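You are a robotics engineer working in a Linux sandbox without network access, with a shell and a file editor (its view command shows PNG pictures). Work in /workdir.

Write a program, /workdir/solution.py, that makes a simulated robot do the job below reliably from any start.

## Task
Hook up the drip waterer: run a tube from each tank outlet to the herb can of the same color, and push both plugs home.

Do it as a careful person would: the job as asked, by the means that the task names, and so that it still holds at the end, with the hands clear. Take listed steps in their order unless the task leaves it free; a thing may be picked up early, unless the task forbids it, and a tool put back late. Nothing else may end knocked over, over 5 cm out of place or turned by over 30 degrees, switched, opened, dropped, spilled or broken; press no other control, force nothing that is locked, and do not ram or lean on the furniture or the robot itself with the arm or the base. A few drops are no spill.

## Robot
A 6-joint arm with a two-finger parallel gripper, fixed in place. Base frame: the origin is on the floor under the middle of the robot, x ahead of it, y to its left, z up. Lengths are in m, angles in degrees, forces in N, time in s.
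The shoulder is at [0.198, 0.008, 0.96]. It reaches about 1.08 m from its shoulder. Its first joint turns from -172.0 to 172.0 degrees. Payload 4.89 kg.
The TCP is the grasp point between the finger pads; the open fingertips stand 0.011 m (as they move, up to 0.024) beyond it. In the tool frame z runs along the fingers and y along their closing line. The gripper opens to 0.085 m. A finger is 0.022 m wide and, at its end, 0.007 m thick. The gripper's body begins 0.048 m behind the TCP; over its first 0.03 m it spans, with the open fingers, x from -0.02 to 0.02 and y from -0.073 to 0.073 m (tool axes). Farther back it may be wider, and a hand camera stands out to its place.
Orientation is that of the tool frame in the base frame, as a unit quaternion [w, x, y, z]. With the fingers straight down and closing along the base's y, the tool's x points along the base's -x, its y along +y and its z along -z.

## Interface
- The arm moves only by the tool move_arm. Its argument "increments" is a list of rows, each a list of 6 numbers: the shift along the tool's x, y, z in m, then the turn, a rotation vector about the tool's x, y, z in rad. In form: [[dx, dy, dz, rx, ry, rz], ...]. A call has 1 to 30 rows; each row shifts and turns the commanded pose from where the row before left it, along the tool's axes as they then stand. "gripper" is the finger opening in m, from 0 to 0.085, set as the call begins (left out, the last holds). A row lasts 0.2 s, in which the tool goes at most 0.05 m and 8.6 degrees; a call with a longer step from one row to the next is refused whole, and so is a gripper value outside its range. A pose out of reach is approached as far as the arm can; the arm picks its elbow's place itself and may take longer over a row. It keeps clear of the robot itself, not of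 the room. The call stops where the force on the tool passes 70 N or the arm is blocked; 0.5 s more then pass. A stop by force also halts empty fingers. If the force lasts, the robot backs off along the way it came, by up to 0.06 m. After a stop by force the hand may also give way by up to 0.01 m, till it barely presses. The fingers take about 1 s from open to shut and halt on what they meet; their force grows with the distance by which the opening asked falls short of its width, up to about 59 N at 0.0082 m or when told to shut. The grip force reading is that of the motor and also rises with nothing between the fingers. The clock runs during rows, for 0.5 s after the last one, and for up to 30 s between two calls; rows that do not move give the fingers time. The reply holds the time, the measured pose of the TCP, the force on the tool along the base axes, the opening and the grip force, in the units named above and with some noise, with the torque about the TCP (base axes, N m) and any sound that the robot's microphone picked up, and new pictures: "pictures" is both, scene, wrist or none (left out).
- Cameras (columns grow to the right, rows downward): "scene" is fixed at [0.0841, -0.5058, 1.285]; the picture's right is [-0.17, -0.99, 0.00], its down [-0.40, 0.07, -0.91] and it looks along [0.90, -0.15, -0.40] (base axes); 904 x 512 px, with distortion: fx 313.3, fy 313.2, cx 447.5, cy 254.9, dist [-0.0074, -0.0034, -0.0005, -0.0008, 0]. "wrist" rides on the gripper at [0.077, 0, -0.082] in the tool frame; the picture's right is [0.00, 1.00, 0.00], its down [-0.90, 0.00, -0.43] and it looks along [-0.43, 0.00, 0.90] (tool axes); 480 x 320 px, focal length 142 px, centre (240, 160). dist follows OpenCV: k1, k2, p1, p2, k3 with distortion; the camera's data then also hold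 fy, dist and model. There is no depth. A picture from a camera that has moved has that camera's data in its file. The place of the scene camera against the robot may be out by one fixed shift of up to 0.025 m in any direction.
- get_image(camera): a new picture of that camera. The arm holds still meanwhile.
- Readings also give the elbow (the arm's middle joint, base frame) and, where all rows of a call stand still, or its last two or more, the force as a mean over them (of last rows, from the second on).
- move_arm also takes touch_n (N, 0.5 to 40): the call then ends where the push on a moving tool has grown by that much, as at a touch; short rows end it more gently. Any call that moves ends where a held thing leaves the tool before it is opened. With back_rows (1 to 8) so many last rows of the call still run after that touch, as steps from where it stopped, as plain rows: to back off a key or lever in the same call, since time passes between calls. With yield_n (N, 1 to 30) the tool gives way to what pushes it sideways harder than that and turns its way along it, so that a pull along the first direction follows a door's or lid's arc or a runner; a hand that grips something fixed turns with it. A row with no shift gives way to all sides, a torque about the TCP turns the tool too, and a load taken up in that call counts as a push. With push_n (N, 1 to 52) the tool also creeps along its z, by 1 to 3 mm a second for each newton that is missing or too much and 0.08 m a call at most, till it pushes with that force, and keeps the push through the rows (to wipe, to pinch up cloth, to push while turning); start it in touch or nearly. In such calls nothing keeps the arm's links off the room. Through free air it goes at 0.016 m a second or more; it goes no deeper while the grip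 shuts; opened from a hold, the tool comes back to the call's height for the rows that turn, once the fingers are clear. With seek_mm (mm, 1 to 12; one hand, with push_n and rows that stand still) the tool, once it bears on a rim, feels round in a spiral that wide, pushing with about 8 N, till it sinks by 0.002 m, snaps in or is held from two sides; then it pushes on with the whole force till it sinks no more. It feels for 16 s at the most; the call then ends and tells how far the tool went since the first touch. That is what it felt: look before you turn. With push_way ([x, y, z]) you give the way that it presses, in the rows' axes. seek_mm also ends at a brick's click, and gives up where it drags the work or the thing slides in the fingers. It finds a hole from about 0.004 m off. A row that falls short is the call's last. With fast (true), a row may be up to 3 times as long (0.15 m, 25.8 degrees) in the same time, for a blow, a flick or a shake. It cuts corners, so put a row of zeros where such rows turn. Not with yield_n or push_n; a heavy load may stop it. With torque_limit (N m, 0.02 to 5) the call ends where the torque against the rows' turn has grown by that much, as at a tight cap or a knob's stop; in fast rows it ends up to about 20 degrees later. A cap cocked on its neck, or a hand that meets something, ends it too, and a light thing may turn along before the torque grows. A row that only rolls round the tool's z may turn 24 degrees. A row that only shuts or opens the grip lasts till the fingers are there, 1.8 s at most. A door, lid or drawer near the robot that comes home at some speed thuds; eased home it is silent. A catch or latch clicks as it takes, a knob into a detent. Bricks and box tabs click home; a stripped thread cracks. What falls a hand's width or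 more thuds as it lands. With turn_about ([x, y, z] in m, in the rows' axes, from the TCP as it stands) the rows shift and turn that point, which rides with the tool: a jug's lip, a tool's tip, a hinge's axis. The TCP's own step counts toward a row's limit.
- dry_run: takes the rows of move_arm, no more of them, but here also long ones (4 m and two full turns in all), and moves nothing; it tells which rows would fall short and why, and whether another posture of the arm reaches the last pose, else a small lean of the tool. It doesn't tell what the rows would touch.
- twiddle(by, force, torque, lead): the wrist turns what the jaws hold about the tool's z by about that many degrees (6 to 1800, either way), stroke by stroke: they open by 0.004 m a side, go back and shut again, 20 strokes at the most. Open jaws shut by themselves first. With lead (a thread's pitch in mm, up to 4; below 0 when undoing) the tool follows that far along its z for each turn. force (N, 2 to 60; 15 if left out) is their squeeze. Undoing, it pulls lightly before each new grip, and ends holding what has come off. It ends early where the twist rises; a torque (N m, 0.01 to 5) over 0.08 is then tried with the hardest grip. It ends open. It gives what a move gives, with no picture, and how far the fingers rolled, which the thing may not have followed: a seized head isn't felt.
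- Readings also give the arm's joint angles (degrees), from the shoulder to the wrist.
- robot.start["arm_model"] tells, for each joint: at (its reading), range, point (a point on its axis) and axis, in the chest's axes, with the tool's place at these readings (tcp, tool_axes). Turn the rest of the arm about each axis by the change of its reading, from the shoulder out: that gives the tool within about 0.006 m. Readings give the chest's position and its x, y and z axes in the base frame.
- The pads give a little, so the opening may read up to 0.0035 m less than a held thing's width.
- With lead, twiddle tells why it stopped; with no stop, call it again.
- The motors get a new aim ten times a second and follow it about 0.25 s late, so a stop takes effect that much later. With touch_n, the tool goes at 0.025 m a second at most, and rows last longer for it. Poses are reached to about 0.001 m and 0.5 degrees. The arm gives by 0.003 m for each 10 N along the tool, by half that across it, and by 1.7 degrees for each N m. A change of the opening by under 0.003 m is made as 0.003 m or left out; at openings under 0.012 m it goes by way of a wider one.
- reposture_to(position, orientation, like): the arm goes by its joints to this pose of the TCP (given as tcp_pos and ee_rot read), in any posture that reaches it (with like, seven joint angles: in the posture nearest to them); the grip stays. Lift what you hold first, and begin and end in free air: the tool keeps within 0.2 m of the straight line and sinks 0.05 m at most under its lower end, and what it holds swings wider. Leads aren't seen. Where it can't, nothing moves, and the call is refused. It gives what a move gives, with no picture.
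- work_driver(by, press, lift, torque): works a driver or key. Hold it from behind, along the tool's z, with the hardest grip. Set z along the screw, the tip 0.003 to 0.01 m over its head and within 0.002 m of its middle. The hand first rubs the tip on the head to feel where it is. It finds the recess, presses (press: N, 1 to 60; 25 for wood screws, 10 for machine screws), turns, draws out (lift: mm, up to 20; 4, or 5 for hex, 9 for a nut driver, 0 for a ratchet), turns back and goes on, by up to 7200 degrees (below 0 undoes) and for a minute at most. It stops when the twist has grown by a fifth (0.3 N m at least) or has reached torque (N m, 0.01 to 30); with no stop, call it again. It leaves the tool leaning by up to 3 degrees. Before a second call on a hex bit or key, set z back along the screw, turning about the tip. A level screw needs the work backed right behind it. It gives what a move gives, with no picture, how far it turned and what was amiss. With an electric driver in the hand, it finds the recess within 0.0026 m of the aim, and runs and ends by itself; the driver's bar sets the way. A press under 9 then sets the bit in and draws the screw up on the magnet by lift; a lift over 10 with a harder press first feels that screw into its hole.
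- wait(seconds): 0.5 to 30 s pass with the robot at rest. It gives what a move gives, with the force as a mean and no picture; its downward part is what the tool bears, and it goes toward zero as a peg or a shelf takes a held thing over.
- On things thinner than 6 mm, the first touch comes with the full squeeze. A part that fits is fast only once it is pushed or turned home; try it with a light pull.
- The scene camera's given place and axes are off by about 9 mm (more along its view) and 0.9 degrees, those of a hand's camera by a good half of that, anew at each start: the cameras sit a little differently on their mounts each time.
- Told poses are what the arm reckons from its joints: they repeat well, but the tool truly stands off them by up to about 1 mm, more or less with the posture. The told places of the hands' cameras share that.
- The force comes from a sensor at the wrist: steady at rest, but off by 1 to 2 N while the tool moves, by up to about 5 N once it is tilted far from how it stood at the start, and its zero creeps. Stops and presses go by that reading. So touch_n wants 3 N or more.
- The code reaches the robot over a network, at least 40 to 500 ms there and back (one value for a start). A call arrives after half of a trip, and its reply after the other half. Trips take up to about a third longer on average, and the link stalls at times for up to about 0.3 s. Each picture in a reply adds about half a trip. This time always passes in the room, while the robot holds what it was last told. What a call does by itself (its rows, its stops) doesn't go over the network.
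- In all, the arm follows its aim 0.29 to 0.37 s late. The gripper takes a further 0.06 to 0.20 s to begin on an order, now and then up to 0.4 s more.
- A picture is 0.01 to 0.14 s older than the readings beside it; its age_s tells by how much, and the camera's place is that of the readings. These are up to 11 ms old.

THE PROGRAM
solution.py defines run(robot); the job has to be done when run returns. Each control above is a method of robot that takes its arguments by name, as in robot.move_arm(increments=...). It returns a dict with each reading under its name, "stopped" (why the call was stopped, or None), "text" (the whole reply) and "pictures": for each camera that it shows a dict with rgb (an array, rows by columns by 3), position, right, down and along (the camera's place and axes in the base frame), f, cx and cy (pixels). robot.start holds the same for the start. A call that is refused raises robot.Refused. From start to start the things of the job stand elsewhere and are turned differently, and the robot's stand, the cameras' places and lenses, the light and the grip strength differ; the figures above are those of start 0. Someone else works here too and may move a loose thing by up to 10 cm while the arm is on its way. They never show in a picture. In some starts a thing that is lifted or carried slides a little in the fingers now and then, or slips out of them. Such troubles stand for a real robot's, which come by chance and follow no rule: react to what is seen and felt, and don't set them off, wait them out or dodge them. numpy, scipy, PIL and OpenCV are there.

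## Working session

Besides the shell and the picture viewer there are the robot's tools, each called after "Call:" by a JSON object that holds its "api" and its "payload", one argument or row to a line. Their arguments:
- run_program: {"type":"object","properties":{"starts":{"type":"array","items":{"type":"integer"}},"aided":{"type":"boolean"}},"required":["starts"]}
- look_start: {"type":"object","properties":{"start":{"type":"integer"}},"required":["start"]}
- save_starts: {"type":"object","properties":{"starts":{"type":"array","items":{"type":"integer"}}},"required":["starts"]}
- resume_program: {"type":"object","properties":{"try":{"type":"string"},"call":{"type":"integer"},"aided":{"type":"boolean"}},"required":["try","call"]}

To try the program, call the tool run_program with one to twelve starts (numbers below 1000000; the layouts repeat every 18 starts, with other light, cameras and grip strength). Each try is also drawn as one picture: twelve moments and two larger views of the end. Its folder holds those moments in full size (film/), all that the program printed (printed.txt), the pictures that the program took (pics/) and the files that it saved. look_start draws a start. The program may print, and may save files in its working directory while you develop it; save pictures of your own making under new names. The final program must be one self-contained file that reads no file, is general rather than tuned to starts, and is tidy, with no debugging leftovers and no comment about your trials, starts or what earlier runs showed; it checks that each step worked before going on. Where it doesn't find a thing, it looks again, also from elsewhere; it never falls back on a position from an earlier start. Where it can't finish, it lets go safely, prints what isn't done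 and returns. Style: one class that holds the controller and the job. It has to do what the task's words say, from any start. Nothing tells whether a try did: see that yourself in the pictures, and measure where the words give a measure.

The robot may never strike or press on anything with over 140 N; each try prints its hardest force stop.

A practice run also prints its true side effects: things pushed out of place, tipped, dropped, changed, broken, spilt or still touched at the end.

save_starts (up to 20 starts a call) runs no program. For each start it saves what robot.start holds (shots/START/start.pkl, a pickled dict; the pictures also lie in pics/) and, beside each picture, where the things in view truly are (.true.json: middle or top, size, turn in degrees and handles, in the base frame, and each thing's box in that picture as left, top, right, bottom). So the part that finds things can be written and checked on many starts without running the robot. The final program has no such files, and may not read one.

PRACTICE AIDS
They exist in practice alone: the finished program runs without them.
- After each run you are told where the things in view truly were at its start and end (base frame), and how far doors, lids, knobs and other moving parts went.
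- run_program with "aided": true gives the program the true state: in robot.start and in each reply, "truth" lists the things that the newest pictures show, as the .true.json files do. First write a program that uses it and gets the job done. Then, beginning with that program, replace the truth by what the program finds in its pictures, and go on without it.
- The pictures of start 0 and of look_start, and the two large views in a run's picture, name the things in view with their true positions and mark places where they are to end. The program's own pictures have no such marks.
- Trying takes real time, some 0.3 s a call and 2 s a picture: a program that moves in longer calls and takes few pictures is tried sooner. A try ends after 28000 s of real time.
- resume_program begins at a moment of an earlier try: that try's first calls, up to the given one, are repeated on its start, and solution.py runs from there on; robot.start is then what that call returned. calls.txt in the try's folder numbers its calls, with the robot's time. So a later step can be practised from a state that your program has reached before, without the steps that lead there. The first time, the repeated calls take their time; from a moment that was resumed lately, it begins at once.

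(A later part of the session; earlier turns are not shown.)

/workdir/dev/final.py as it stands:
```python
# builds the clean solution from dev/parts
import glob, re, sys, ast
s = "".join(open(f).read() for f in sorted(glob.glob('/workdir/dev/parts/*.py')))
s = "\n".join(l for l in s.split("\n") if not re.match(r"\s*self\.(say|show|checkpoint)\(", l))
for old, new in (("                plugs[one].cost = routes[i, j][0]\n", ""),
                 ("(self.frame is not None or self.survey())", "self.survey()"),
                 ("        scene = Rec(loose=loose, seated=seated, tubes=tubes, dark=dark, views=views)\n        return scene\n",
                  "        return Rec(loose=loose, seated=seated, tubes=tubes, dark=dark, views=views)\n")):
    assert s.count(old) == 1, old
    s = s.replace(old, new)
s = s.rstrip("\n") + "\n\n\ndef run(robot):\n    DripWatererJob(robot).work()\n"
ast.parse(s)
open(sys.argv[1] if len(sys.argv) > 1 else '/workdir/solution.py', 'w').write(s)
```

```bash
cd /workdir && python3 dev/final.py && awk 'length>120' solution.py | wc -l; cp solution.py keep/final_v9.py; md5sum solution.py; diff keep/final_v8.py solution.py
```

```text
0
f4cea294d7caffc39d45ac27945fb9e8  solution.py
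35a36,39
> # The mast on the robot's platform (x, y), and how far from it the elbow and the wrist have to stay.
> MAST = np.array([-0.107, -0.163])
> ELBOW_ROOM, WRIST_ROOM = 0.1, 0.135
> 
157a162
>         self.fell_short = any(name.startswith("out of reach") for name in reply)
170c175
<         return Rec(base=start["chest position"] + point[0], length=across(1, 3) + across(3, 4),
---
>         return Rec(base=start["chest position"] + point[0], upper=across(1, 3), fore=across(3, 4),
175,178c180,184
<         """The first joint's angle for this tool pose, and how much of the arm's length is left to spare."""
<         wrist = pos - self.arm.hand * axes[:, 2] - self.arm.base
<         pan = np.arctan2(wrist[1], wrist[0]) - np.arcsin(min(self.arm.offset / np.hypot(*wrist[:2]), 1.0))
<         normal = self.heading(pan + np.pi / 2)
---
>         """The first joint's angle for this tool pose, and the arm's leeway: of its length, or from the mast."""
>         arm = self.arm
>         wrist = pos - arm.hand * axes[:, 2] - arm.base
>         pan = np.arctan2(wrist[1], wrist[0]) - np.arcsin(min(arm.offset / np.hypot(*wrist[:2]), 1.0))
>         outward, normal = self.heading(pan), self.heading(pan + np.pi / 2)
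180,181c186,197
<         stretch = wrist - self.arm.offset * normal - self.arm.wrist * link / np.linalg.norm(link)
<         return pan, self.arm.length - np.linalg.norm(stretch)
---
>         stretch = wrist - arm.offset * normal - arm.wrist * link / np.linalg.norm(link)
>         length, reach = np.linalg.norm(stretch), stretch @ outward
>         fold = np.arccos(min((arm.upper ** 2 + length ** 2 - arm.fore ** 2) / (2 * arm.upper * length), 1.0))
>         elbow = arm.upper * np.cos(np.arctan2(stretch[2], reach) + fold)
>         out, aside = np.array([outward[:2], normal[:2]]) @ (MAST - arm.base[:2])
>         return pan, min(arm.upper + arm.fore - length,
>                         np.hypot(out - elbow, aside - np.clip(aside, 0, arm.offset)) - ELBOW_ROOM,
>                         np.hypot(out - np.clip(out, elbow, reach), aside) - ELBOW_ROOM,
>                         np.hypot(out - reach, aside) - WRIST_ROOM)
> 
>     def leeway(self, pose):
>         return self.posture(*self.tool_at(pose))[1]
190c206
<         return self.posture(*self.tool_at(pose))[1] > spare and least < pose[TURN] < most
---
>         return self.leeway(pose) > spare and least < pose[TURN] < most
192,194c208,209
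<     def within_reach(self, pose):
<         """The pose, drawn toward the arm's base as far as it takes to reach it."""
<         inward = self.local(self.arm.base)[:2] - pose[:2]
---
>     def within_reach(self, pose, spare=0.012):
>         """The pose, shifted level as far as it takes for the arm to reach it."""
197c212,213
<             if self.posture(*self.tool_at(pose))[1] > 0.012:
---
>             leeway = self.leeway(pose)
>             if leeway > spare:
199c215,216
<             pose[:2] += 0.01 * inward / np.linalg.norm(inward)
---
>             slope = np.array([self.leeway(pose + 0.001 * step) - leeway for step in np.eye(6)[:2]])
>             pose[:2] += 0.01 * slope / max(np.linalg.norm(slope), 1e-9)
207a225,226
>             if self.fell_short and not reply["stopped"]:
>                 reply["stopped"] = "out of reach"
225a245,251
>     def swing_toward(self, pos, axes):
>         """Turns the arm about its base till it points the way that it does with the tool at this pose."""
>         angle = self.posture(pos, axes)[0] - self.posture(self.pos, self.axes)[0]
>         turns = Rotation.from_rotvec(np.linspace(0, angle, 11)[1:, None] * UP).as_matrix()
>         stations = [(self.arm.base + turn @ (self.pos - self.arm.base), turn @ self.axes) for turn in turns]
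>         self.run_rows(self.rows_through(stations, 0.04))
> 
232c258
<             path += list(np.linspace(path[-1], pose, count + 1)[1:])
---
>             path += [self.within_reach(between, 0) for between in np.linspace(path[-1], pose, count + 1)[1:]]
282c308,313
<         return self.view_after(self.move(pos, axes, rest=2, pictures="wrist"))
---
>         """The view from this tool pose. Where the robot is in its own way, the arm swings round first."""
>         reply = self.move(pos, axes, rest=2, pictures="wrist")
>         if self.fell_short:
>             self.swing_toward(pos, axes)
>             reply = self.move(pos, axes, rest=2, pictures="wrist")
>         return self.view_after(reply)
1218c1249,1250
<         return not self.travel(self.changed(self.pose, ahead=self.pose[AHEAD] - way), step=0.01, touch_n=7)["stopped"]
---
>         reply = self.travel(self.changed(self.pose, ahead=self.pose[AHEAD] - way), step=0.01, touch_n=7)
>         return self.fell_short or not reply["stopped"]
```

Call:
{"api": "run_program", "payload": {
  "starts": [1020,1021,1022,1023,1024,1025,1026,1027,1028,1029,1030,1031],
  "aided": false
}}

```text
start 1020: the program ran to its end; ended at 1682 s after 600 calls; force stops 0; side effects: none; picture: runs/046_start1020/film.png
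truly, at the start (base frame, m): drip tube middle [0.284, 0.442, 0.744]; tube plug middle [0.37, 0.511, 0.747], turned -61.0 degrees; tube plug middle [0.393, 0.451, 0.748], turned -75.0 degrees; drip tube middle [0.381, 0.458, 0.743]; tube plug middle [0.452, 0.534, 0.747], turned -58.0 degrees; tube plug middle [0.486, 0.499, 0.747], turned -59.0 degrees; drip tube middle [0.484, 0.353, 0.746]; tube plug middle [0.526, 0.451, 0.747], turned 160.0 degrees; tube plug middle [0.545, 0.433, 0.749], turned 135.0 degrees; drip tube middle [0.51, 0.353, 0.749]; tube plug middle [0.595, 0.406, 0.748], turned 131.0 degrees; tube plug middle [0.614, 0.375, 0.747], turned 95.0 degrees; drip tube middle [0.61, 0.187, 0.743]; tube plug middle [0.657, 0.282, 0.747], turned -37.0 degrees; tube plug middle [0.689, 0.261, 0.747], turned -38.0 degrees; drip tube middle [0.594, 0.122, 0.745]
truly, at the end (base frame, m): drip tube middle [0.647, 0.331, 0.84]; tube plug middle [0.769, 0.39, 0.897], turned -47.0 degrees; tube plug middle [0.609, 0.409, 0.774], turned -44.0 degrees; drip tube middle [0.577, 0.43, 0.825]; tube plug middle [0.634, 0.525, 0.898], turned -45.0 degrees; tube plug middle [0.654, 0.364, 0.774], turned -45.0 degrees; drip tube middle [0.74, 0.24, 0.845]; tube plug middle [0.699, 0.319, 0.774], turned 136.0 degrees; tube plug middle [0.861, 0.299, 0.898], turned 137.0 degrees; drip tube middle [0.685, 0.323, 0.841]; tube plug middle [0.744, 0.274, 0.774], turned 134.0 degrees; drip tube middle [0.559, 0.411, 0.83]; tube plug middle [0.518, 0.5, 0.774], turned -44.0 degrees; drip tube middle [0.516, 0.483, 0.846]; tube plug middle [0.563, 0.454, 0.774], turned -46.0 degrees; tube plug middle [0.589, 0.57, 0.898], turned -44.0 degrees
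All tubes are hooked up.

start 1021: the program ran to its end; ended at 1543 s after 515 calls; force stops 0; side effects: none; picture: runs/046_start1021/film.png
truly, at the start (base frame, m): drip tube middle [0.142, 0.361, 0.743]; tube plug middle [0.094, 0.457, 0.747], turned 16.0 degrees; tube plug middle [0.132, 0.468, 0.747], turned 16.0 degrees; drip tube middle [0.144, 0.492, 0.743]; tube plug middle [0.073, 0.576, 0.747], turned 13.0 degrees; tube plug middle [0.112, 0.585, 0.747], turned 13.0 degrees; drip tube middle [0.237, 0.578, 0.743]; tube plug middle [0.145, 0.634, 0.747], turned 48.0 degrees; tube plug middle [0.172, 0.664, 0.747], turned 48.0 degrees; drip tube middle [0.34, 0.582, 0.743]; tube plug middle [0.26, 0.654, 0.747], turned 38.0 degrees; tube plug middle [0.292, 0.678, 0.747], turned 38.0 degrees; drip tube middle [0.438, 0.68, 0.743]; tube plug middle [0.334, 0.706, 0.747], turned 66.0 degrees; tube plug middle [0.35, 0.742, 0.747], turned 66.0 degrees; drip tube middle [0.355, 0.71, 0.744]
truly, at the end (base frame, m): drip tube middle [0.078, 0.576, 0.837]; tube plug middle [-0.005, 0.66, 0.898], turned 45.0 degrees; tube plug middle [0.111, 0.634, 0.774], turned 44.0 degrees; drip tube middle [0.226, 0.734, 0.827]; tube plug middle [0.157, 0.68, 0.774], turned 46.0 degrees; drip tube middle [0.138, 0.647, 0.834]; tube plug middle [0.041, 0.705, 0.898], turned 45.0 degrees; tube plug middle [0.203, 0.724, 0.774], turned 45.0 degrees; drip tube middle [0.154, 0.63, 0.831]; tube plug middle [0.066, 0.589, 0.774], turned 46.0 degrees; tube plug middle [0.086, 0.75, 0.898], turned 46.0 degrees; drip tube middle [0.321, 0.793, 0.84]; tube plug middle [0.221, 0.886, 0.898], turned 45.0 degrees; tube plug middle [0.337, 0.86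, 0.774], turned 45.0 degrees; drip tube middle [0.264, 0.745, 0.852]; tube plug middle [0.292, 0.815, 0.774], turned 44.0 degrees
All tubes are hooked up.

start 1022: the program ran to its end; ended at 1684 s after 583 calls; force stops 0; side effects: none; picture: runs/046_start1022/film.png
truly, at the start (base frame, m): drip tube middle [0.732, -0.471, 0.743]; tube plug middle [0.787, -0.56, 0.747], turned -162.0 degrees; tube plug middle [0.751, -0.579, 0.747], turned -161.0 degrees; drip tube middle [0.667, -0.44, 0.744]; tube plug middle [0.682, -0.543, 0.747], turned 179.0 degrees; tube plug middle [0.661, -0.547, 0.747], turned -175.0 degrees; drip tube middle [0.532, -0.37, 0.745]; tube plug middle [0.577, -0.467, 0.747], turned -170.0 degrees; tube plug middle [0.526, -0.48, 0.747], turned -170.0 degrees; drip tube middle [0.5, -0.363, 0.745]; tube plug middle [0.465, -0.464, 0.748], turned 148.0 degrees; tube plug middle [0.431, -0.444, 0.747], turned 150.0 degrees; drip tube middle [0.351, -0.357, 0.743]; tube plug middle [0.386, -0.459, 0.747], turned -172.0 degrees; tube plug middle [0.346, -0.465, 0.747], turned -172.0 degrees; drip tube middle [0.154, -0.516, 0.743]
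truly, at the end (base frame, m): drip tube middle [0.555, -0.542, 0.842]; tube plug middle [0.509, -0.67, 0.898], turned -179.0 degrees; tube plug middle [0.637, -0.57, 0.774], turned -179.0 degrees; drip tube middle [0.638, -0.553, 0.838]; tube plug middle [0.637, -0.67, 0.898], turned 180.0 degrees; tube plug middle [0.573, -0.57, 0.774], turned 179.0 degrees; drip tube middle [0.546, -0.554, 0.845]; tube plug middle [0.573, -0.67, 0.898], turned 179.0 degrees; tube plug middle [0.445, -0.57, 0.774], turned 179.0 degrees; drip tube middle [0.42, -0.537, 0.829]; tube plug middle [0.509, -0.57, 0.774], turned -179.0 degrees; tube plug middle [0.381, -0.67, 0.898], turned -180.0 degrees; drip tube middle [0.296, -0.541, 0.841]; tube plug middle [0.253, -0.67, 0.899], turned 179.0 degrees; tube plug middle [0.381, -0.57, 0.774], turned -179.0 degrees; drip tube middle [0.308, -0.547, 0.849]
All tubes are hooked up.

start 1023: the program ran to its end; ended at 1548 s after 532 calls; force stops 0; side effects: none; picture: runs/046_start1023/film.png
truly, at the start (base frame, m): drip tube middle [0.48, 0.03, 0.743]; tube plug middle [0.585, 0.053, 0.747], turned -88.0 degrees; tube plug middle [0.586, 0.013, 0.747], turned -88.0 degrees; drip tube middle [0.599, -0.026, 0.743]; tube plug middle [0.695, 0.022, 0.747], turned -74.0 degrees; tube plug middle [0.706, -0.017, 0.747], turned -74.0 degrees; drip tube middle [0.542, -0.116, 0.743]; tube plug middle [0.641, -0.074, 0.747], turned -78.0 degrees; tube plug middle [0.649, -0.113, 0.747], turned -78.0 degrees; drip tube middle [0.597, -0.187, 0.743]; tube plug middle [0.701, -0.162, 0.747], turned -88.0 degrees; tube plug middle [0.703, -0.202, 0.747], turned -88.0 degrees; drip tube middle [0.573, -0.29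, 0.743]; tube plug middle [0.678, -0.267, 0.747], turned -88.0 degrees; tube plug middle [0.679, -0.306, 0.747], turned -88.0 degrees; drip tube middle [0.567, -0.384, 0.743]
truly, at the end (base frame, m): drip tube middle [0.702, -0.016, 0.841]; tube plug middle [0.82, -0.013, 0.898], turned -90.0 degrees; tube plug middle [0.72, -0.077, 0.774], turned -90.0 degrees; drip tube middle [0.707, -0.224, 0.837]; tube plug middle [0.82, -0.269, 0.898], turned -91.0 degrees; tube plug middle [0.72, -0.141, 0.774], turned -89.0 degrees; drip tube middle [0.685, -0.337, 0.835]; tube plug middle [0.82, -0.333, 0.897], turned -90.0 degrees; tube plug middle [0.72, -0.397, 0.774], turned -90.0 degrees; drip tube middle [0.707, -0.106, 0.834]; tube plug middle [0.72, -0.205, 0.774], turned -90.0 degrees; drip tube middle [0.685, -0.102, 0.832]; tube plug middle [0.72, -0.013, 0.774], turned -90.0 degrees; drip tube middle [0.709, -0.371, 0.835]; tube plug middle [0.72, -0.269, 0.774], turned -89.0 degrees; tube plug middle [0.82, -0.397, 0.898], turned -90.0 degrees
All tubes are hooked up.

start 1024: the program ran to its end; ended at 1559 s after 520 calls; force stops 0; side effects: none; picture: runs/046_start1024/film.png
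truly, at the start (base frame, m): drip tube middle [0.284, 0.628, 0.743]; tube plug middle [0.385, 0.663, 0.747], turned -82.0 degrees; tube plug middle [0.391, 0.623, 0.747], turned -82.0 degrees; drip tube middle [0.295, 0.43, 0.743]; tube plug middle [0.37, 0.507, 0.747], turned -55.0 degrees; tube plug middle [0.393, 0.474, 0.747], turned -55.0 degrees; drip tube middle [0.383, 0.433, 0.744]; tube plug middle [0.47, 0.499, 0.747], turned -68.0 degrees; tube plug middle [0.485, 0.462, 0.747], turned -68.0 degrees; drip tube middle [0.439, 0.331, 0.744]; tube plug middle [0.517, 0.4, 0.747], turned -58.0 degrees; tube plug middle [0.529, 0.388, 0.748], turned -51.0 degrees; drip tube middle [0.511, 0.339, 0.743]; tube plug middle [0.613, 0.385, 0.747], turned -75.0 degrees; tube plug middle [0.615, 0.336, 0.747], turned -76.0 degrees; drip tube middle [0.59, 0.2, 0.743]
truly, at the end (base frame, m): drip tube middle [0.486, 0.493, 0.841]; tube plug middle [0.609, 0.55, 0.898], turned -45.0 degrees; tube plug middle [0.448, 0.57, 0.774], turned -44.0 degrees; drip tube middle [0.435, 0.558, 0.838]; tube plug middle [0.518, 0.641, 0.898], turned -45.0 degrees; tube plug middle [0.493, 0.525, 0.774], turned -45.0 degrees; drip tube middle [0.592, 0.416, 0.833]; tube plug middle [0.699, 0.46, 0.898], turned -46.0 degrees; tube plug middle [0.538, 0.48, 0.774], turned -44.0 degrees; drip tube middle [0.589, 0.384, 0.823]; tube plug middle [0.654, 0.505, 0.898], turned -45.0 degrees; tube plug middle [0.673, 0.344, 0.774], turned -46.0 degrees; drip tube middle [0.65, 0.315, 0.84]; tube plug middle [0.744, 0.415, 0.897], turned -45.0 degrees; tube plug middle [0.719, 0.299, 0.774], turned -45.0 degrees; drip tube middle [0.506, 0.47, 0.844]
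All tubes are hooked up.

start 1025: the program ran to its end; ended at 1868 s after 633 calls; force stops 0; side effects: none; picture: runs/046_start1025/film.png
truly, at the start (base frame, m): drip tube middle [0.561, -0.236, 0.743]; tube plug middle [0.667, -0.251, 0.747], turned -109.0 degrees; tube plug middle [0.654, -0.289, 0.747], turned -109.0 degrees; drip tube middle [0.472, -0.281, 0.743]; tube plug middle [0.548, -0.357, 0.747], turned -146.0 degrees; tube plug middle [0.515, -0.38, 0.747], turned -146.0 degrees; drip tube middle [0.358, -0.31, 0.744]; tube plug middle [0.436, -0.381, 0.747], turned -142.0 degrees; tube plug middle [0.414, -0.401, 0.747], turned -140.0 degrees; drip tube middle [0.382, -0.377, 0.744]; tube plug middle [0.471, -0.438, 0.747], turned -134.0 degrees; tube plug middle [0.456, -0.448, 0.747], turned -123.0 degrees; drip tube middle [0.342, -0.426, 0.745]; tube plug middle [0.395, -0.521, 0.747], turned -159.0 degrees; tube plug middle [0.36, -0.528, 0.747], turned -158.0 degrees; drip tube middle [0.167, -0.714, 0.743]
truly, at the end (base frame, m): drip tube middle [0.404, -0.509, 0.838]; tube plug middle [0.46, -0.628, 0.898], turned -135.0 degrees; tube plug middle [0.48, -0.467, 0.774], turned -134.0 degrees; drip tube middle [0.496, -0.433, 0.832]; tube plug middle [0.596, -0.492, 0.898], turned -135.0 degrees; tube plug middle [0.435, -0.512, 0.774], turned -135.0 degrees; drip tube middle [0.309, -0.593, 0.835]; tube plug middle [0.37, -0.719, 0.898], turned -135.0 degrees; tube plug middle [0.389, -0.558, 0.774], turned -134.0 degrees; drip tube middle [0.484, -0.413, 0.84]; tube plug middle [0.551, -0.538, 0.898], turned 45.0 degrees; tube plug middle [0.571, -0.377, 0.774], turned 45.0 degrees; drip tube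 middle [0.555, -0.373, 0.844]; tube plug middle [0.525, -0.422, 0.774], turned -135.0 degrees; tube plug middle [0.641, -0.447, 0.898], turned -134.0 degrees; drip tube middle [0.317, -0.603, 0.85]
All tubes are hooked up.

start 1026: the program ran to its end; ended at 1557 s after 550 calls; force stops 0; side effects: none; picture: runs/046_start1026/film.png
truly, at the start (base frame, m): drip tube middle [0.51, 0.044, 0.743]; tube plug middle [0.615, 0.024, 0.747], turned -111.0 degrees; tube plug middle [0.601, -0.014, 0.747], turned -111.0 degrees; drip tube middle [0.534, -0.17, 0.743]; tube plug middle [0.626, -0.115, 0.747], turned -70.0 degrees; tube plug middle [0.64, -0.153, 0.747], turned -70.0 degrees; drip tube middle [0.466, -0.236, 0.743]; tube plug middle [0.569, -0.206, 0.747], turned -84.0 degrees; tube plug middle [0.573, -0.246, 0.747], turned -84.0 degrees; drip tube middle [0.555, -0.298, 0.745]; tube plug middle [0.642, -0.234, 0.747], turned -62.0 degrees; tube plug middle [0.658, -0.27, 0.747], turned -64.0 degrees; drip tube middle [0.549, -0.368, 0.744]; tube plug middle [0.652, -0.375, 0.747], turned -107.0 degrees; tube plug middle [0.65, -0.414, 0.747], turned -105.0 degrees; drip tube middle [0.449, -0.514, 0.743]
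truly, at the end (base frame, m): drip tube middle [0.652, -0.192, 0.842]; tube plug middle [0.77, -0.241, 0.898], turned -91.0 degrees; tube plug middle [0.67, -0.113, 0.774], turned -89.0 degrees; drip tube middle [0.654, -0.114, 0.84]; tube plug middle [0.77, -0.113, 0.898], turned -90.0 degrees; tube plug middle [0.67, -0.177, 0.774], turned -90.0 degrees; drip tube middle [0.636, -0.343, 0.832]; tube plug middle [0.77, -0.305, 0.898], turned -91.0 degrees; tube plug middle [0.67, -0.433, 0.774], turned -91.0 degrees; drip tube middle [0.662, -0.452, 0.835]; tube plug middle [0.77, -0.497, 0.898], turned -91.0 degrees; tube plug middle [0.67, -0.369, 0.774], turned -89.0 degrees; drip tube middle [0.663, -0.338, 0.827]; tube plug middle [0.67, -0.241, 0.774], turned -90.0 degrees; tube plug middle [0.77, -0.369, 0.898], turned -90.0 degrees; drip tube middle [0.641, -0.224, 0.845]
All tubes are hooked up.

start 1027: the program ran to its end; ended at 1587 s after 520 calls; force stops 0; side effects: none; picture: runs/046_start1027/film.png
truly, at the start (base frame, m): drip tube middle [0.377, -0.319, 0.744]; tube plug middle [0.435, -0.407, 0.748], turned -157.0 degrees; tube plug middle [0.407, -0.422, 0.747], turned -154.0 degrees; drip tube middle [0.442, -0.399, 0.743]; tube plug middle [0.521, -0.471, 0.747], turned -144.0 degrees; tube plug middle [0.49, -0.496, 0.747], turned -143.0 degrees; drip tube middle [0.227, -0.53, 0.743]; tube plug middle [0.333, -0.537, 0.747], turned -99.0 degrees; tube plug middle [0.326, -0.576, 0.747], turned -99.0 degrees; drip tube middle [0.147, -0.563, 0.746]; tube plug middle [0.253, -0.589, 0.747], turned 82.0 degrees; tube plug middle [0.237, -0.603, 0.749], turned 56.0 degrees; drip tube middle [0.109, -0.607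, 0.743]; tube plug middle [0.211, -0.632, 0.747], turned -119.0 degrees; tube plug middle [0.191, -0.685, 0.747], turned -124.0 degrees; drip tube middle [0.046, -0.586, 0.744]
truly, at the end (base frame, m): drip tube middle [0.415, -0.506, 0.838]; tube plug middle [0.5, -0.589, 0.898], turned -135.0 degrees; tube plug middle [0.384, -0.563, 0.774], turned -135.0 degrees; drip tube middle [0.354, -0.555, 0.843]; tube plug middle [0.41, -0.679, 0.898], turned -136.0 degrees; tube plug middle [0.429, -0.518, 0.774], turned -134.0 degrees; drip tube middle [0.276, -0.659, 0.839]; tube plug middle [0.339, -0.609, 0.774], turned -134.0 degrees; drip tube middle [0.173, -0.722, 0.848]; tube plug middle [0.158, -0.79, 0.774], turned 45.0 degrees; tube plug middle [0.274, -0.815, 0.898], turned 45.0 degrees; drip tube middle [0.246, -0.656, 0.836]; tube plug middle [0.203, -0.744, 0.774], turned 44.0 degrees; tube plug middle [0.364, -0.724, 0.898], turned 44.0 degrees; drip tube middle [0.33, -0.576, 0.845]; tube plug middle [0.294, -0.654, 0.774], turned -136.0 degrees
All tubes are hooked up.

start 1028: the program ran to its end; ended at 1600 s after 576 calls; force stops 0; side effects: none; picture: runs/046_start1028/film.png
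truly, at the start (base frame, m): drip tube middle [0.735, -0.123, 0.742]; tube plug middle [0.787, -0.217, 0.747], turned -162.0 degrees; tube plug middle [0.749, -0.229, 0.747], turned -162.0 degrees; drip tube middle [0.55, -0.234, 0.743]; tube plug middle [0.655, -0.254, 0.747], turned -111.0 degrees; tube plug middle [0.641, -0.291, 0.747], turned -111.0 degrees; drip tube middle [0.356, -0.27, 0.743]; tube plug middle [0.447, -0.326, 0.748], turned -132.0 degrees; tube plug middle [0.421, -0.356, 0.747], turned -132.0 degrees; drip tube middle [0.455, -0.324, 0.743]; tube plug middle [0.52, -0.41, 0.747], turned -153.0 degrees; tube plug middle [0.484, -0.428, 0.747], turned -153.0 degrees; drip tube middle [0.321, -0.401, 0.743]; tube plug middle [0.411, -0.459, 0.747], turned -134.0 degrees; tube plug middle [0.383, -0.488, 0.747], turned -134.0 degrees; drip tube middle [0.273, -0.501, 0.743]
truly, at the end (base frame, m): drip tube middle [0.65, -0.292, 0.82]; tube plug middle [0.712, -0.376, 0.898], turned -135.0 degrees; tube plug middle [0.596, -0.351, 0.774], turned -137.0 degrees; drip tube middle [0.567, -0.362, 0.834]; tube plug middle [0.667, -0.422, 0.898], turned -135.0 degrees; tube plug middle [0.505, -0.442, 0.774], turned -135.0 degrees; drip tube middle [0.474, -0.432, 0.844]; tube plug middle [0.531, -0.557, 0.898], turned -136.0 degrees; tube plug middle [0.551, -0.397, 0.774], turned -134.0 degrees; drip tube middle [0.383, -0.525, 0.842]; tube plug middle [0.441, -0.648, 0.898], turned -135.0 degrees; tube plug middle [0.46, -0.487, 0.774], turned -134.0 degrees; drip tube middle [0.553, -0.346, 0.829]; tube plug middle [0.641, -0.306, 0.774], turned -134.0 degrees; tube plug middle [0.622, -0.467, 0.897], turned -135.0 degrees; drip tube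 middle [0.466, -0.469, 0.833]
All tubes are hooked up.

start 1029: the program ran to its end; ended at 1309 s after 457 calls; force stops 0; side effects: none; picture: runs/046_start1029/film.png
truly, at the start (base frame, m): drip tube middle [0.572, -0.274, 0.743]; tube plug middle [0.642, -0.355, 0.747], turned -150.0 degrees; tube plug middle [0.608, -0.375, 0.747], turned -150.0 degrees; drip tube middle [0.47, -0.283, 0.743]; tube plug middle [0.53, -0.372, 0.747], turned -156.0 degrees; tube plug middle [0.493, -0.388, 0.747], turned -156.0 degrees; drip tube middle [0.426, -0.414, 0.743]; tube plug middle [0.52, -0.464, 0.747], turned -128.0 degrees; tube plug middle [0.496, -0.496, 0.747], turned -128.0 degrees; drip tube middle [0.359, -0.457, 0.743]; tube plug middle [0.436, -0.532, 0.747], turned -145.0 degrees; tube plug middle [0.404, -0.555, 0.747], turned -145.0 degrees; drip tube middle [0.29, -0.492, 0.743]; tube plug middle [0.339, -0.588, 0.747], turned -164.0 degrees; tube plug middle [0.3, -0.599, 0.747], turned -164.0 degrees; drip tube middle [0.164, -0.605, 0.743]
truly, at the end (base frame, m): drip tube middle [0.495, -0.484, 0.843]; tube plug middle [0.551, -0.608, 0.898], turned -136.0 degrees; tube plug middle [0.57, -0.447, 0.774], turned -134.0 degrees; drip tube middle [0.556, -0.434, 0.838]; tube plug middle [0.641, -0.518, 0.898], turned -135.0 degrees; tube plug middle [0.525, -0.492, 0.774], turned -135.0 degrees; drip tube middle [0.416, -0.588, 0.836]; tube plug middle [0.461, -0.699, 0.898], turned -136.0 degrees; tube plug middle [0.48, -0.538, 0.774], turned -134.0 degrees; drip tube middle [0.315, -0.652, 0.84]; tube plug middle [0.415, -0.745, 0.898], turned -133.0 degrees; tube plug middle [0.299, -0.719, 0.774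], turned -136.0 degrees; drip tube middle [0.471, -0.505, 0.844]; tube plug middle [0.435, -0.583, 0.774], turned -136.0 degrees; tube plug middle [0.596, -0.563, 0.898], turned -136.0 degrees; drip tube middle [0.309, -0.691, 0.834]
All tubes are hooked up.

start 1030: the program ran to its end; ended at 1446 s after 558 calls; force stops 0; side effects: none; picture: runs/046_start1030/film.png
truly, at the start (base frame, m): drip tube middle [0.673, 0.21, 0.743]; tube plug middle [0.779, 0.196, 0.747], turned -108.0 degrees; tube plug middle [0.767, 0.158, 0.747], turned -108.0 degrees; drip tube middle [0.586, -0.007, 0.743]; tube plug middle [0.676, 0.051, 0.747], turned -68.0 degrees; tube plug middle [0.691, 0.014, 0.747], turned -68.0 degrees; drip tube middle [0.55, -0.111, 0.743]; tube plug middle [0.634, -0.044, 0.747], turned -63.0 degrees; tube plug middle [0.653, -0.08, 0.747], turned -63.0 degrees; drip tube middle [0.532, -0.196, 0.744]; tube plug middle [0.619, -0.134, 0.747], turned -64.0 degrees; tube plug middle [0.63, -0.157, 0.748], turned -58.0 degrees; drip tube middle [0.567, -0.221, 0.744]; tube plug middle [0.674, -0.218, 0.747], turned -99.0 degrees; tube plug middle [0.669, -0.254, 0.747], turned -98.0 degrees; drip tube middle [0.564, -0.349, 0.745]
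truly, at the end (base frame, m): drip tube middle [0.699, -0.041, 0.844]; tube plug middle [0.82, -0.091, 0.898], turned -91.0 degrees; tube plug middle [0.72, 0.037, 0.774], turned -89.0 degrees; drip tube middle [0.703, 0.038, 0.839]; tube plug middle [0.82, 0.037, 0.898], turned -90.0 degrees; tube plug middle [0.72, -0.027, 0.774], turned -90.0 degrees; drip tube middle [0.705, -0.19, 0.836]; tube plug middle [0.72, -0.091, 0.774], turned -90.0 degrees; tube plug middle [0.82, -0.219, 0.898], turned -90.0 degrees; drip tube middle [0.692, -0.201, 0.842]; tube plug middle [0.72, -0.283, 0.774], turned -91.0 degrees; tube plug middle [0.82, -0.155, 0.898], turned -90.0 degrees; drip tube middle [0.682, -0.289, 0.85]; tube plug middle [0.72, -0.347, 0.774], turned 90.0 degrees; tube plug middle [0.82, -0.283, 0.898], turned 89.0 degrees; drip tube middle [0.695, -0.063, 0.829]
All tubes are hooked up.

start 1031: the program ran to its end; ended at 1504 s after 492 calls; force stops 0; side effects: none; picture: runs/046_start1031/film.png
truly, at the start (base frame, m): drip tube middle [0.433, -0.285, 0.743]; tube plug middle [0.484, -0.38, 0.747], turned -163.0 degrees; tube plug middle [0.445, -0.392, 0.747], turned -163.0 degrees; drip tube middle [0.325, -0.366, 0.743]; tube plug middle [0.41, -0.431, 0.747], turned -137.0 degrees; tube plug middle [0.381, -0.458, 0.747], turned -137.0 degrees; drip tube middle [0.27, -0.397, 0.743]; tube plug middle [0.345, -0.482, 0.747], turned -149.0 degrees; tube plug middle [0.282, -0.504, 0.747], turned -159.0 degrees; drip tube middle [0.239, -0.505, 0.743]; tube plug middle [0.323, -0.571, 0.747], turned -138.0 degrees; tube plug middle [0.293, -0.599, 0.747], turned -140.0 degrees; drip tube middle [0.121, -0.53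, 0.743]; tube plug middle [0.209, -0.591, 0.747], turned -136.0 degrees; tube plug middle [0.18, -0.619, 0.747], turned -136.0 degrees; drip tube middle [0.126, -0.633, 0.743]
truly, at the end (base frame, m): drip tube middle [0.387, -0.521, 0.842]; tube plug middle [0.445, -0.644, 0.898], turned -135.0 degrees; tube plug middle [0.464, -0.483, 0.774], turned -134.0 degrees; drip tube middle [0.296, -0.613, 0.84]; tube plug middle [0.354, -0.735, 0.898], turned -135.0 degrees; tube plug middle [0.374, -0.574, 0.774], turned -134.0 degrees; drip tube middle [0.394, -0.539, 0.829]; tube plug middle [0.49, -0.599, 0.898], turned -135.0 degrees; tube plug middle [0.329, -0.619, 0.774], turned -135.0 degrees; drip tube middle [0.219, -0.714, 0.836]; tube plug middle [0.264, -0.825, 0.898], turned -136.0 degrees; tube plug middle [0.283, -0.664, 0.774], turned -134.0 degrees; drip tube middle [0.446, -0.479, 0.847]; tube plug middle [0.419, -0.528, 0.774], turned -136.0 degrees; tube plug middle [0.535, -0.554, 0.898], turned -134.0 degrees; drip tube middle [0.274, -0.632, 0.844]
All tubes are hooked up.
```

```bash
cd /workdir && md5sum solution.py keep/final_v9.py && ls runs | tail -20 && ls runs/046_start1020 runs/046_start1020/film | head -60 && cat dev/view.py
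```

```text
f4cea294d7caffc39d45ac27945fb9e8  solution.py
f4cea294d7caffc39d45ac27945fb9e8  keep/final_v9.py
045_start255
045_start257
045_start302
045_start32
045_start325
045_start343
045_start67
045_start68
046_start1020
046_start1021
046_start1022
046_start1023
046_start1024
046_start1025
046_start1026
046_start1027
046_start1028
046_start1029
046_start1030
046_start1031
runs/046_start1020:
calls.txt
film
film.png
pics
printed.txt
solution.py

runs/046_start1020/film:
00_0s.png
01_42s.png
02_106s.png
03_159s.png
04_232s.png
05_384s.png
06_539s.png
07_869s.png
08_1026s.png
09_1219s.png
10_1507s.png
11_1682s.png
import sys, glob, cv2, numpy as np
def sheet(ims,out,cols=3,scale=1.0,labels=None):
    o=[]
    for i,im in enumerate(ims):
        if isinstance(im,str): l=im.split('/')[-1][:-4]; im=cv2.imread(im)
        else: l=str(i)
        if labels: l=labels[i]
        im=cv2.resize(im,None,fx=scale,fy=scale,interpolation=cv2.INTER_CUBIC if scale>1 else cv2.INTER_AREA)
        cv2.putText(im,l,(4,14),0,0.5,(0,255,255),1); o.append(im)
    h=max(i.shape[0] for i in o); w=max(i.shape[1] for i in o)
    rows=(len(o)+cols-1)//cols; S=np.zeros((rows*h,cols*w,3),np.uint8)
    for i,im in enumerate(o): S[i//cols*h:i//cols*h+im.shape[0],i%cols*w:i%cols*w+im.shape[1]]=im
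    cv2.imwrite(out,S)
if __name__=='__main__':
    sheet(sys.argv[3:],'/workdir/tmp/v.png',int(sys.argv[1]),float(sys.argv[2]))
```

View /workdir/runs/046_start1020/film.png

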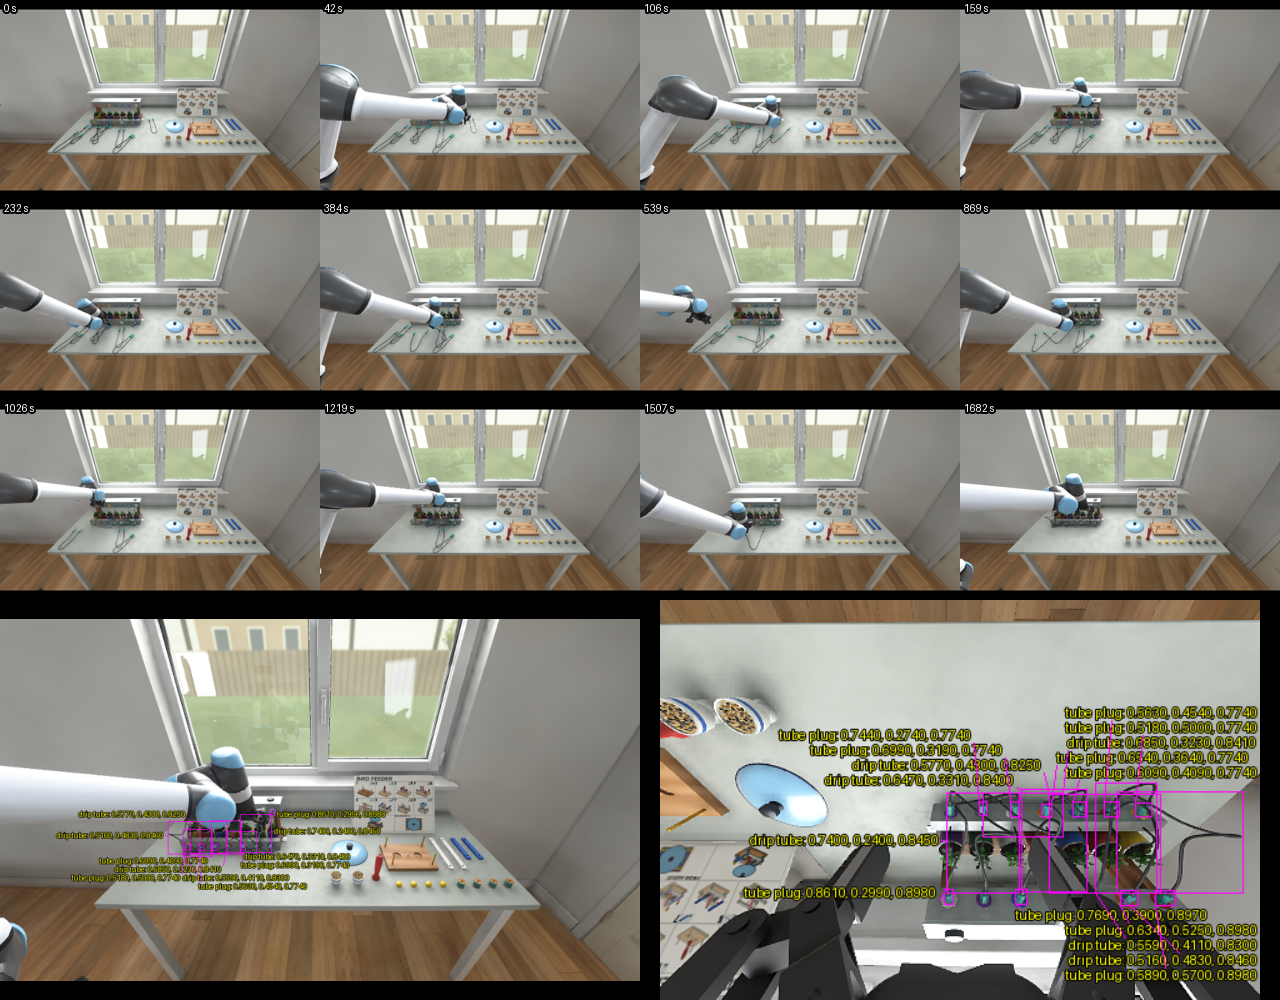

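```bash
cd /workdir && for d in runs/046_*; do echo "== $d"; cat $d/printed.txt | tail -5; ls $d/film | tail -4 | tr '\n' ' '; ls $d/pics | tail -2 | tr '\n' ' '; echo; done
```

```text
== runs/046_start1020
All tubes are hooked up.
08_1026s.png 09_1219s.png 10_1507s.png 11_1682s.png 658_wrist.json 658_wrist.png 
== runs/046_start1021
All tubes are hooked up.
08_909s.png 09_1067s.png 10_1328s.png 11_1543s.png 572_wrist.json 572_wrist.png 
== runs/046_start1022
All tubes are hooked up.
08_1001s.png 09_1246s.png 10_1457s.png 11_1684s.png 639_wrist.json 639_wrist.png 
== runs/046_start1023
All tubes are hooked up.
08_935s.png 09_1094s.png 10_1361s.png 11_1548s.png 590_wrist.json 590_wrist.png 
== runs/046_start1024
All tubes are hooked up.
08_939s.png 09_1099s.png 10_1363s.png 11_1559s.png 579_wrist.json 579_wrist.png 
== runs/046_start1025
All tubes are hooked up.
08_1063s.png 09_1321s.png 10_1542s.png 11_1868s.png 694_wrist.json 694_wrist.png 
== runs/046_start1026
All tubes are hooked up.
08_910s.png 09_1132s.png 10_1324s.png 11_1557s.png 609_wrist.json 609_wrist.png 
== runs/046_start1027
All tubes are hooked up.
08_912s.png 09_1127s.png 10_1335s.png 11_1587s.png 580_wrist.json 580_wrist.png 
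== runs/046_start1028
All tubes are hooked up.
08_963s.png 09_1132s.png 10_1408s.png 11_1600s.png 635_wrist.json 635_wrist.png 
== runs/046_start1029
All tubes are hooked up.
08_827s.png 09_981s.png 10_1164s.png 11_1309s.png 511_wrist.json 511_wrist.png 
== runs/046_start1030
All tubes are hooked up.
08_883s.png 09_1034s.png 10_1281s.png 11_1446s.png 615_wrist.json 615_wrist.png 
== runs/046_start1031
All tubes are hooked up.
08_921s.png 09_1075s.png 10_1324s.png 11_1504s.png 550_wrist.json 550_wrist.png 
```

```bash
cd /workdir && fs=""; for d in runs/046_start102[0-5]; do fs="$fs $(ls $d/pics/*_wrist.png | sort -V | tail -1)"; done; python3 dev/view.py 2 1.6 $fs && cp tmp/v.png tmp/v1.png; fs=""; for d in runs/046_start102[6-9] runs/046_start103[01]; do fs="$fs $(ls $d/pics/*_wrist.png | sort -V | tail -1)"; done; python3 dev/view.py 2 1.6 $fs && cp tmp/v.png tmp/v2.png; wc -l solution.py
```

```text
1724 solution.py
```

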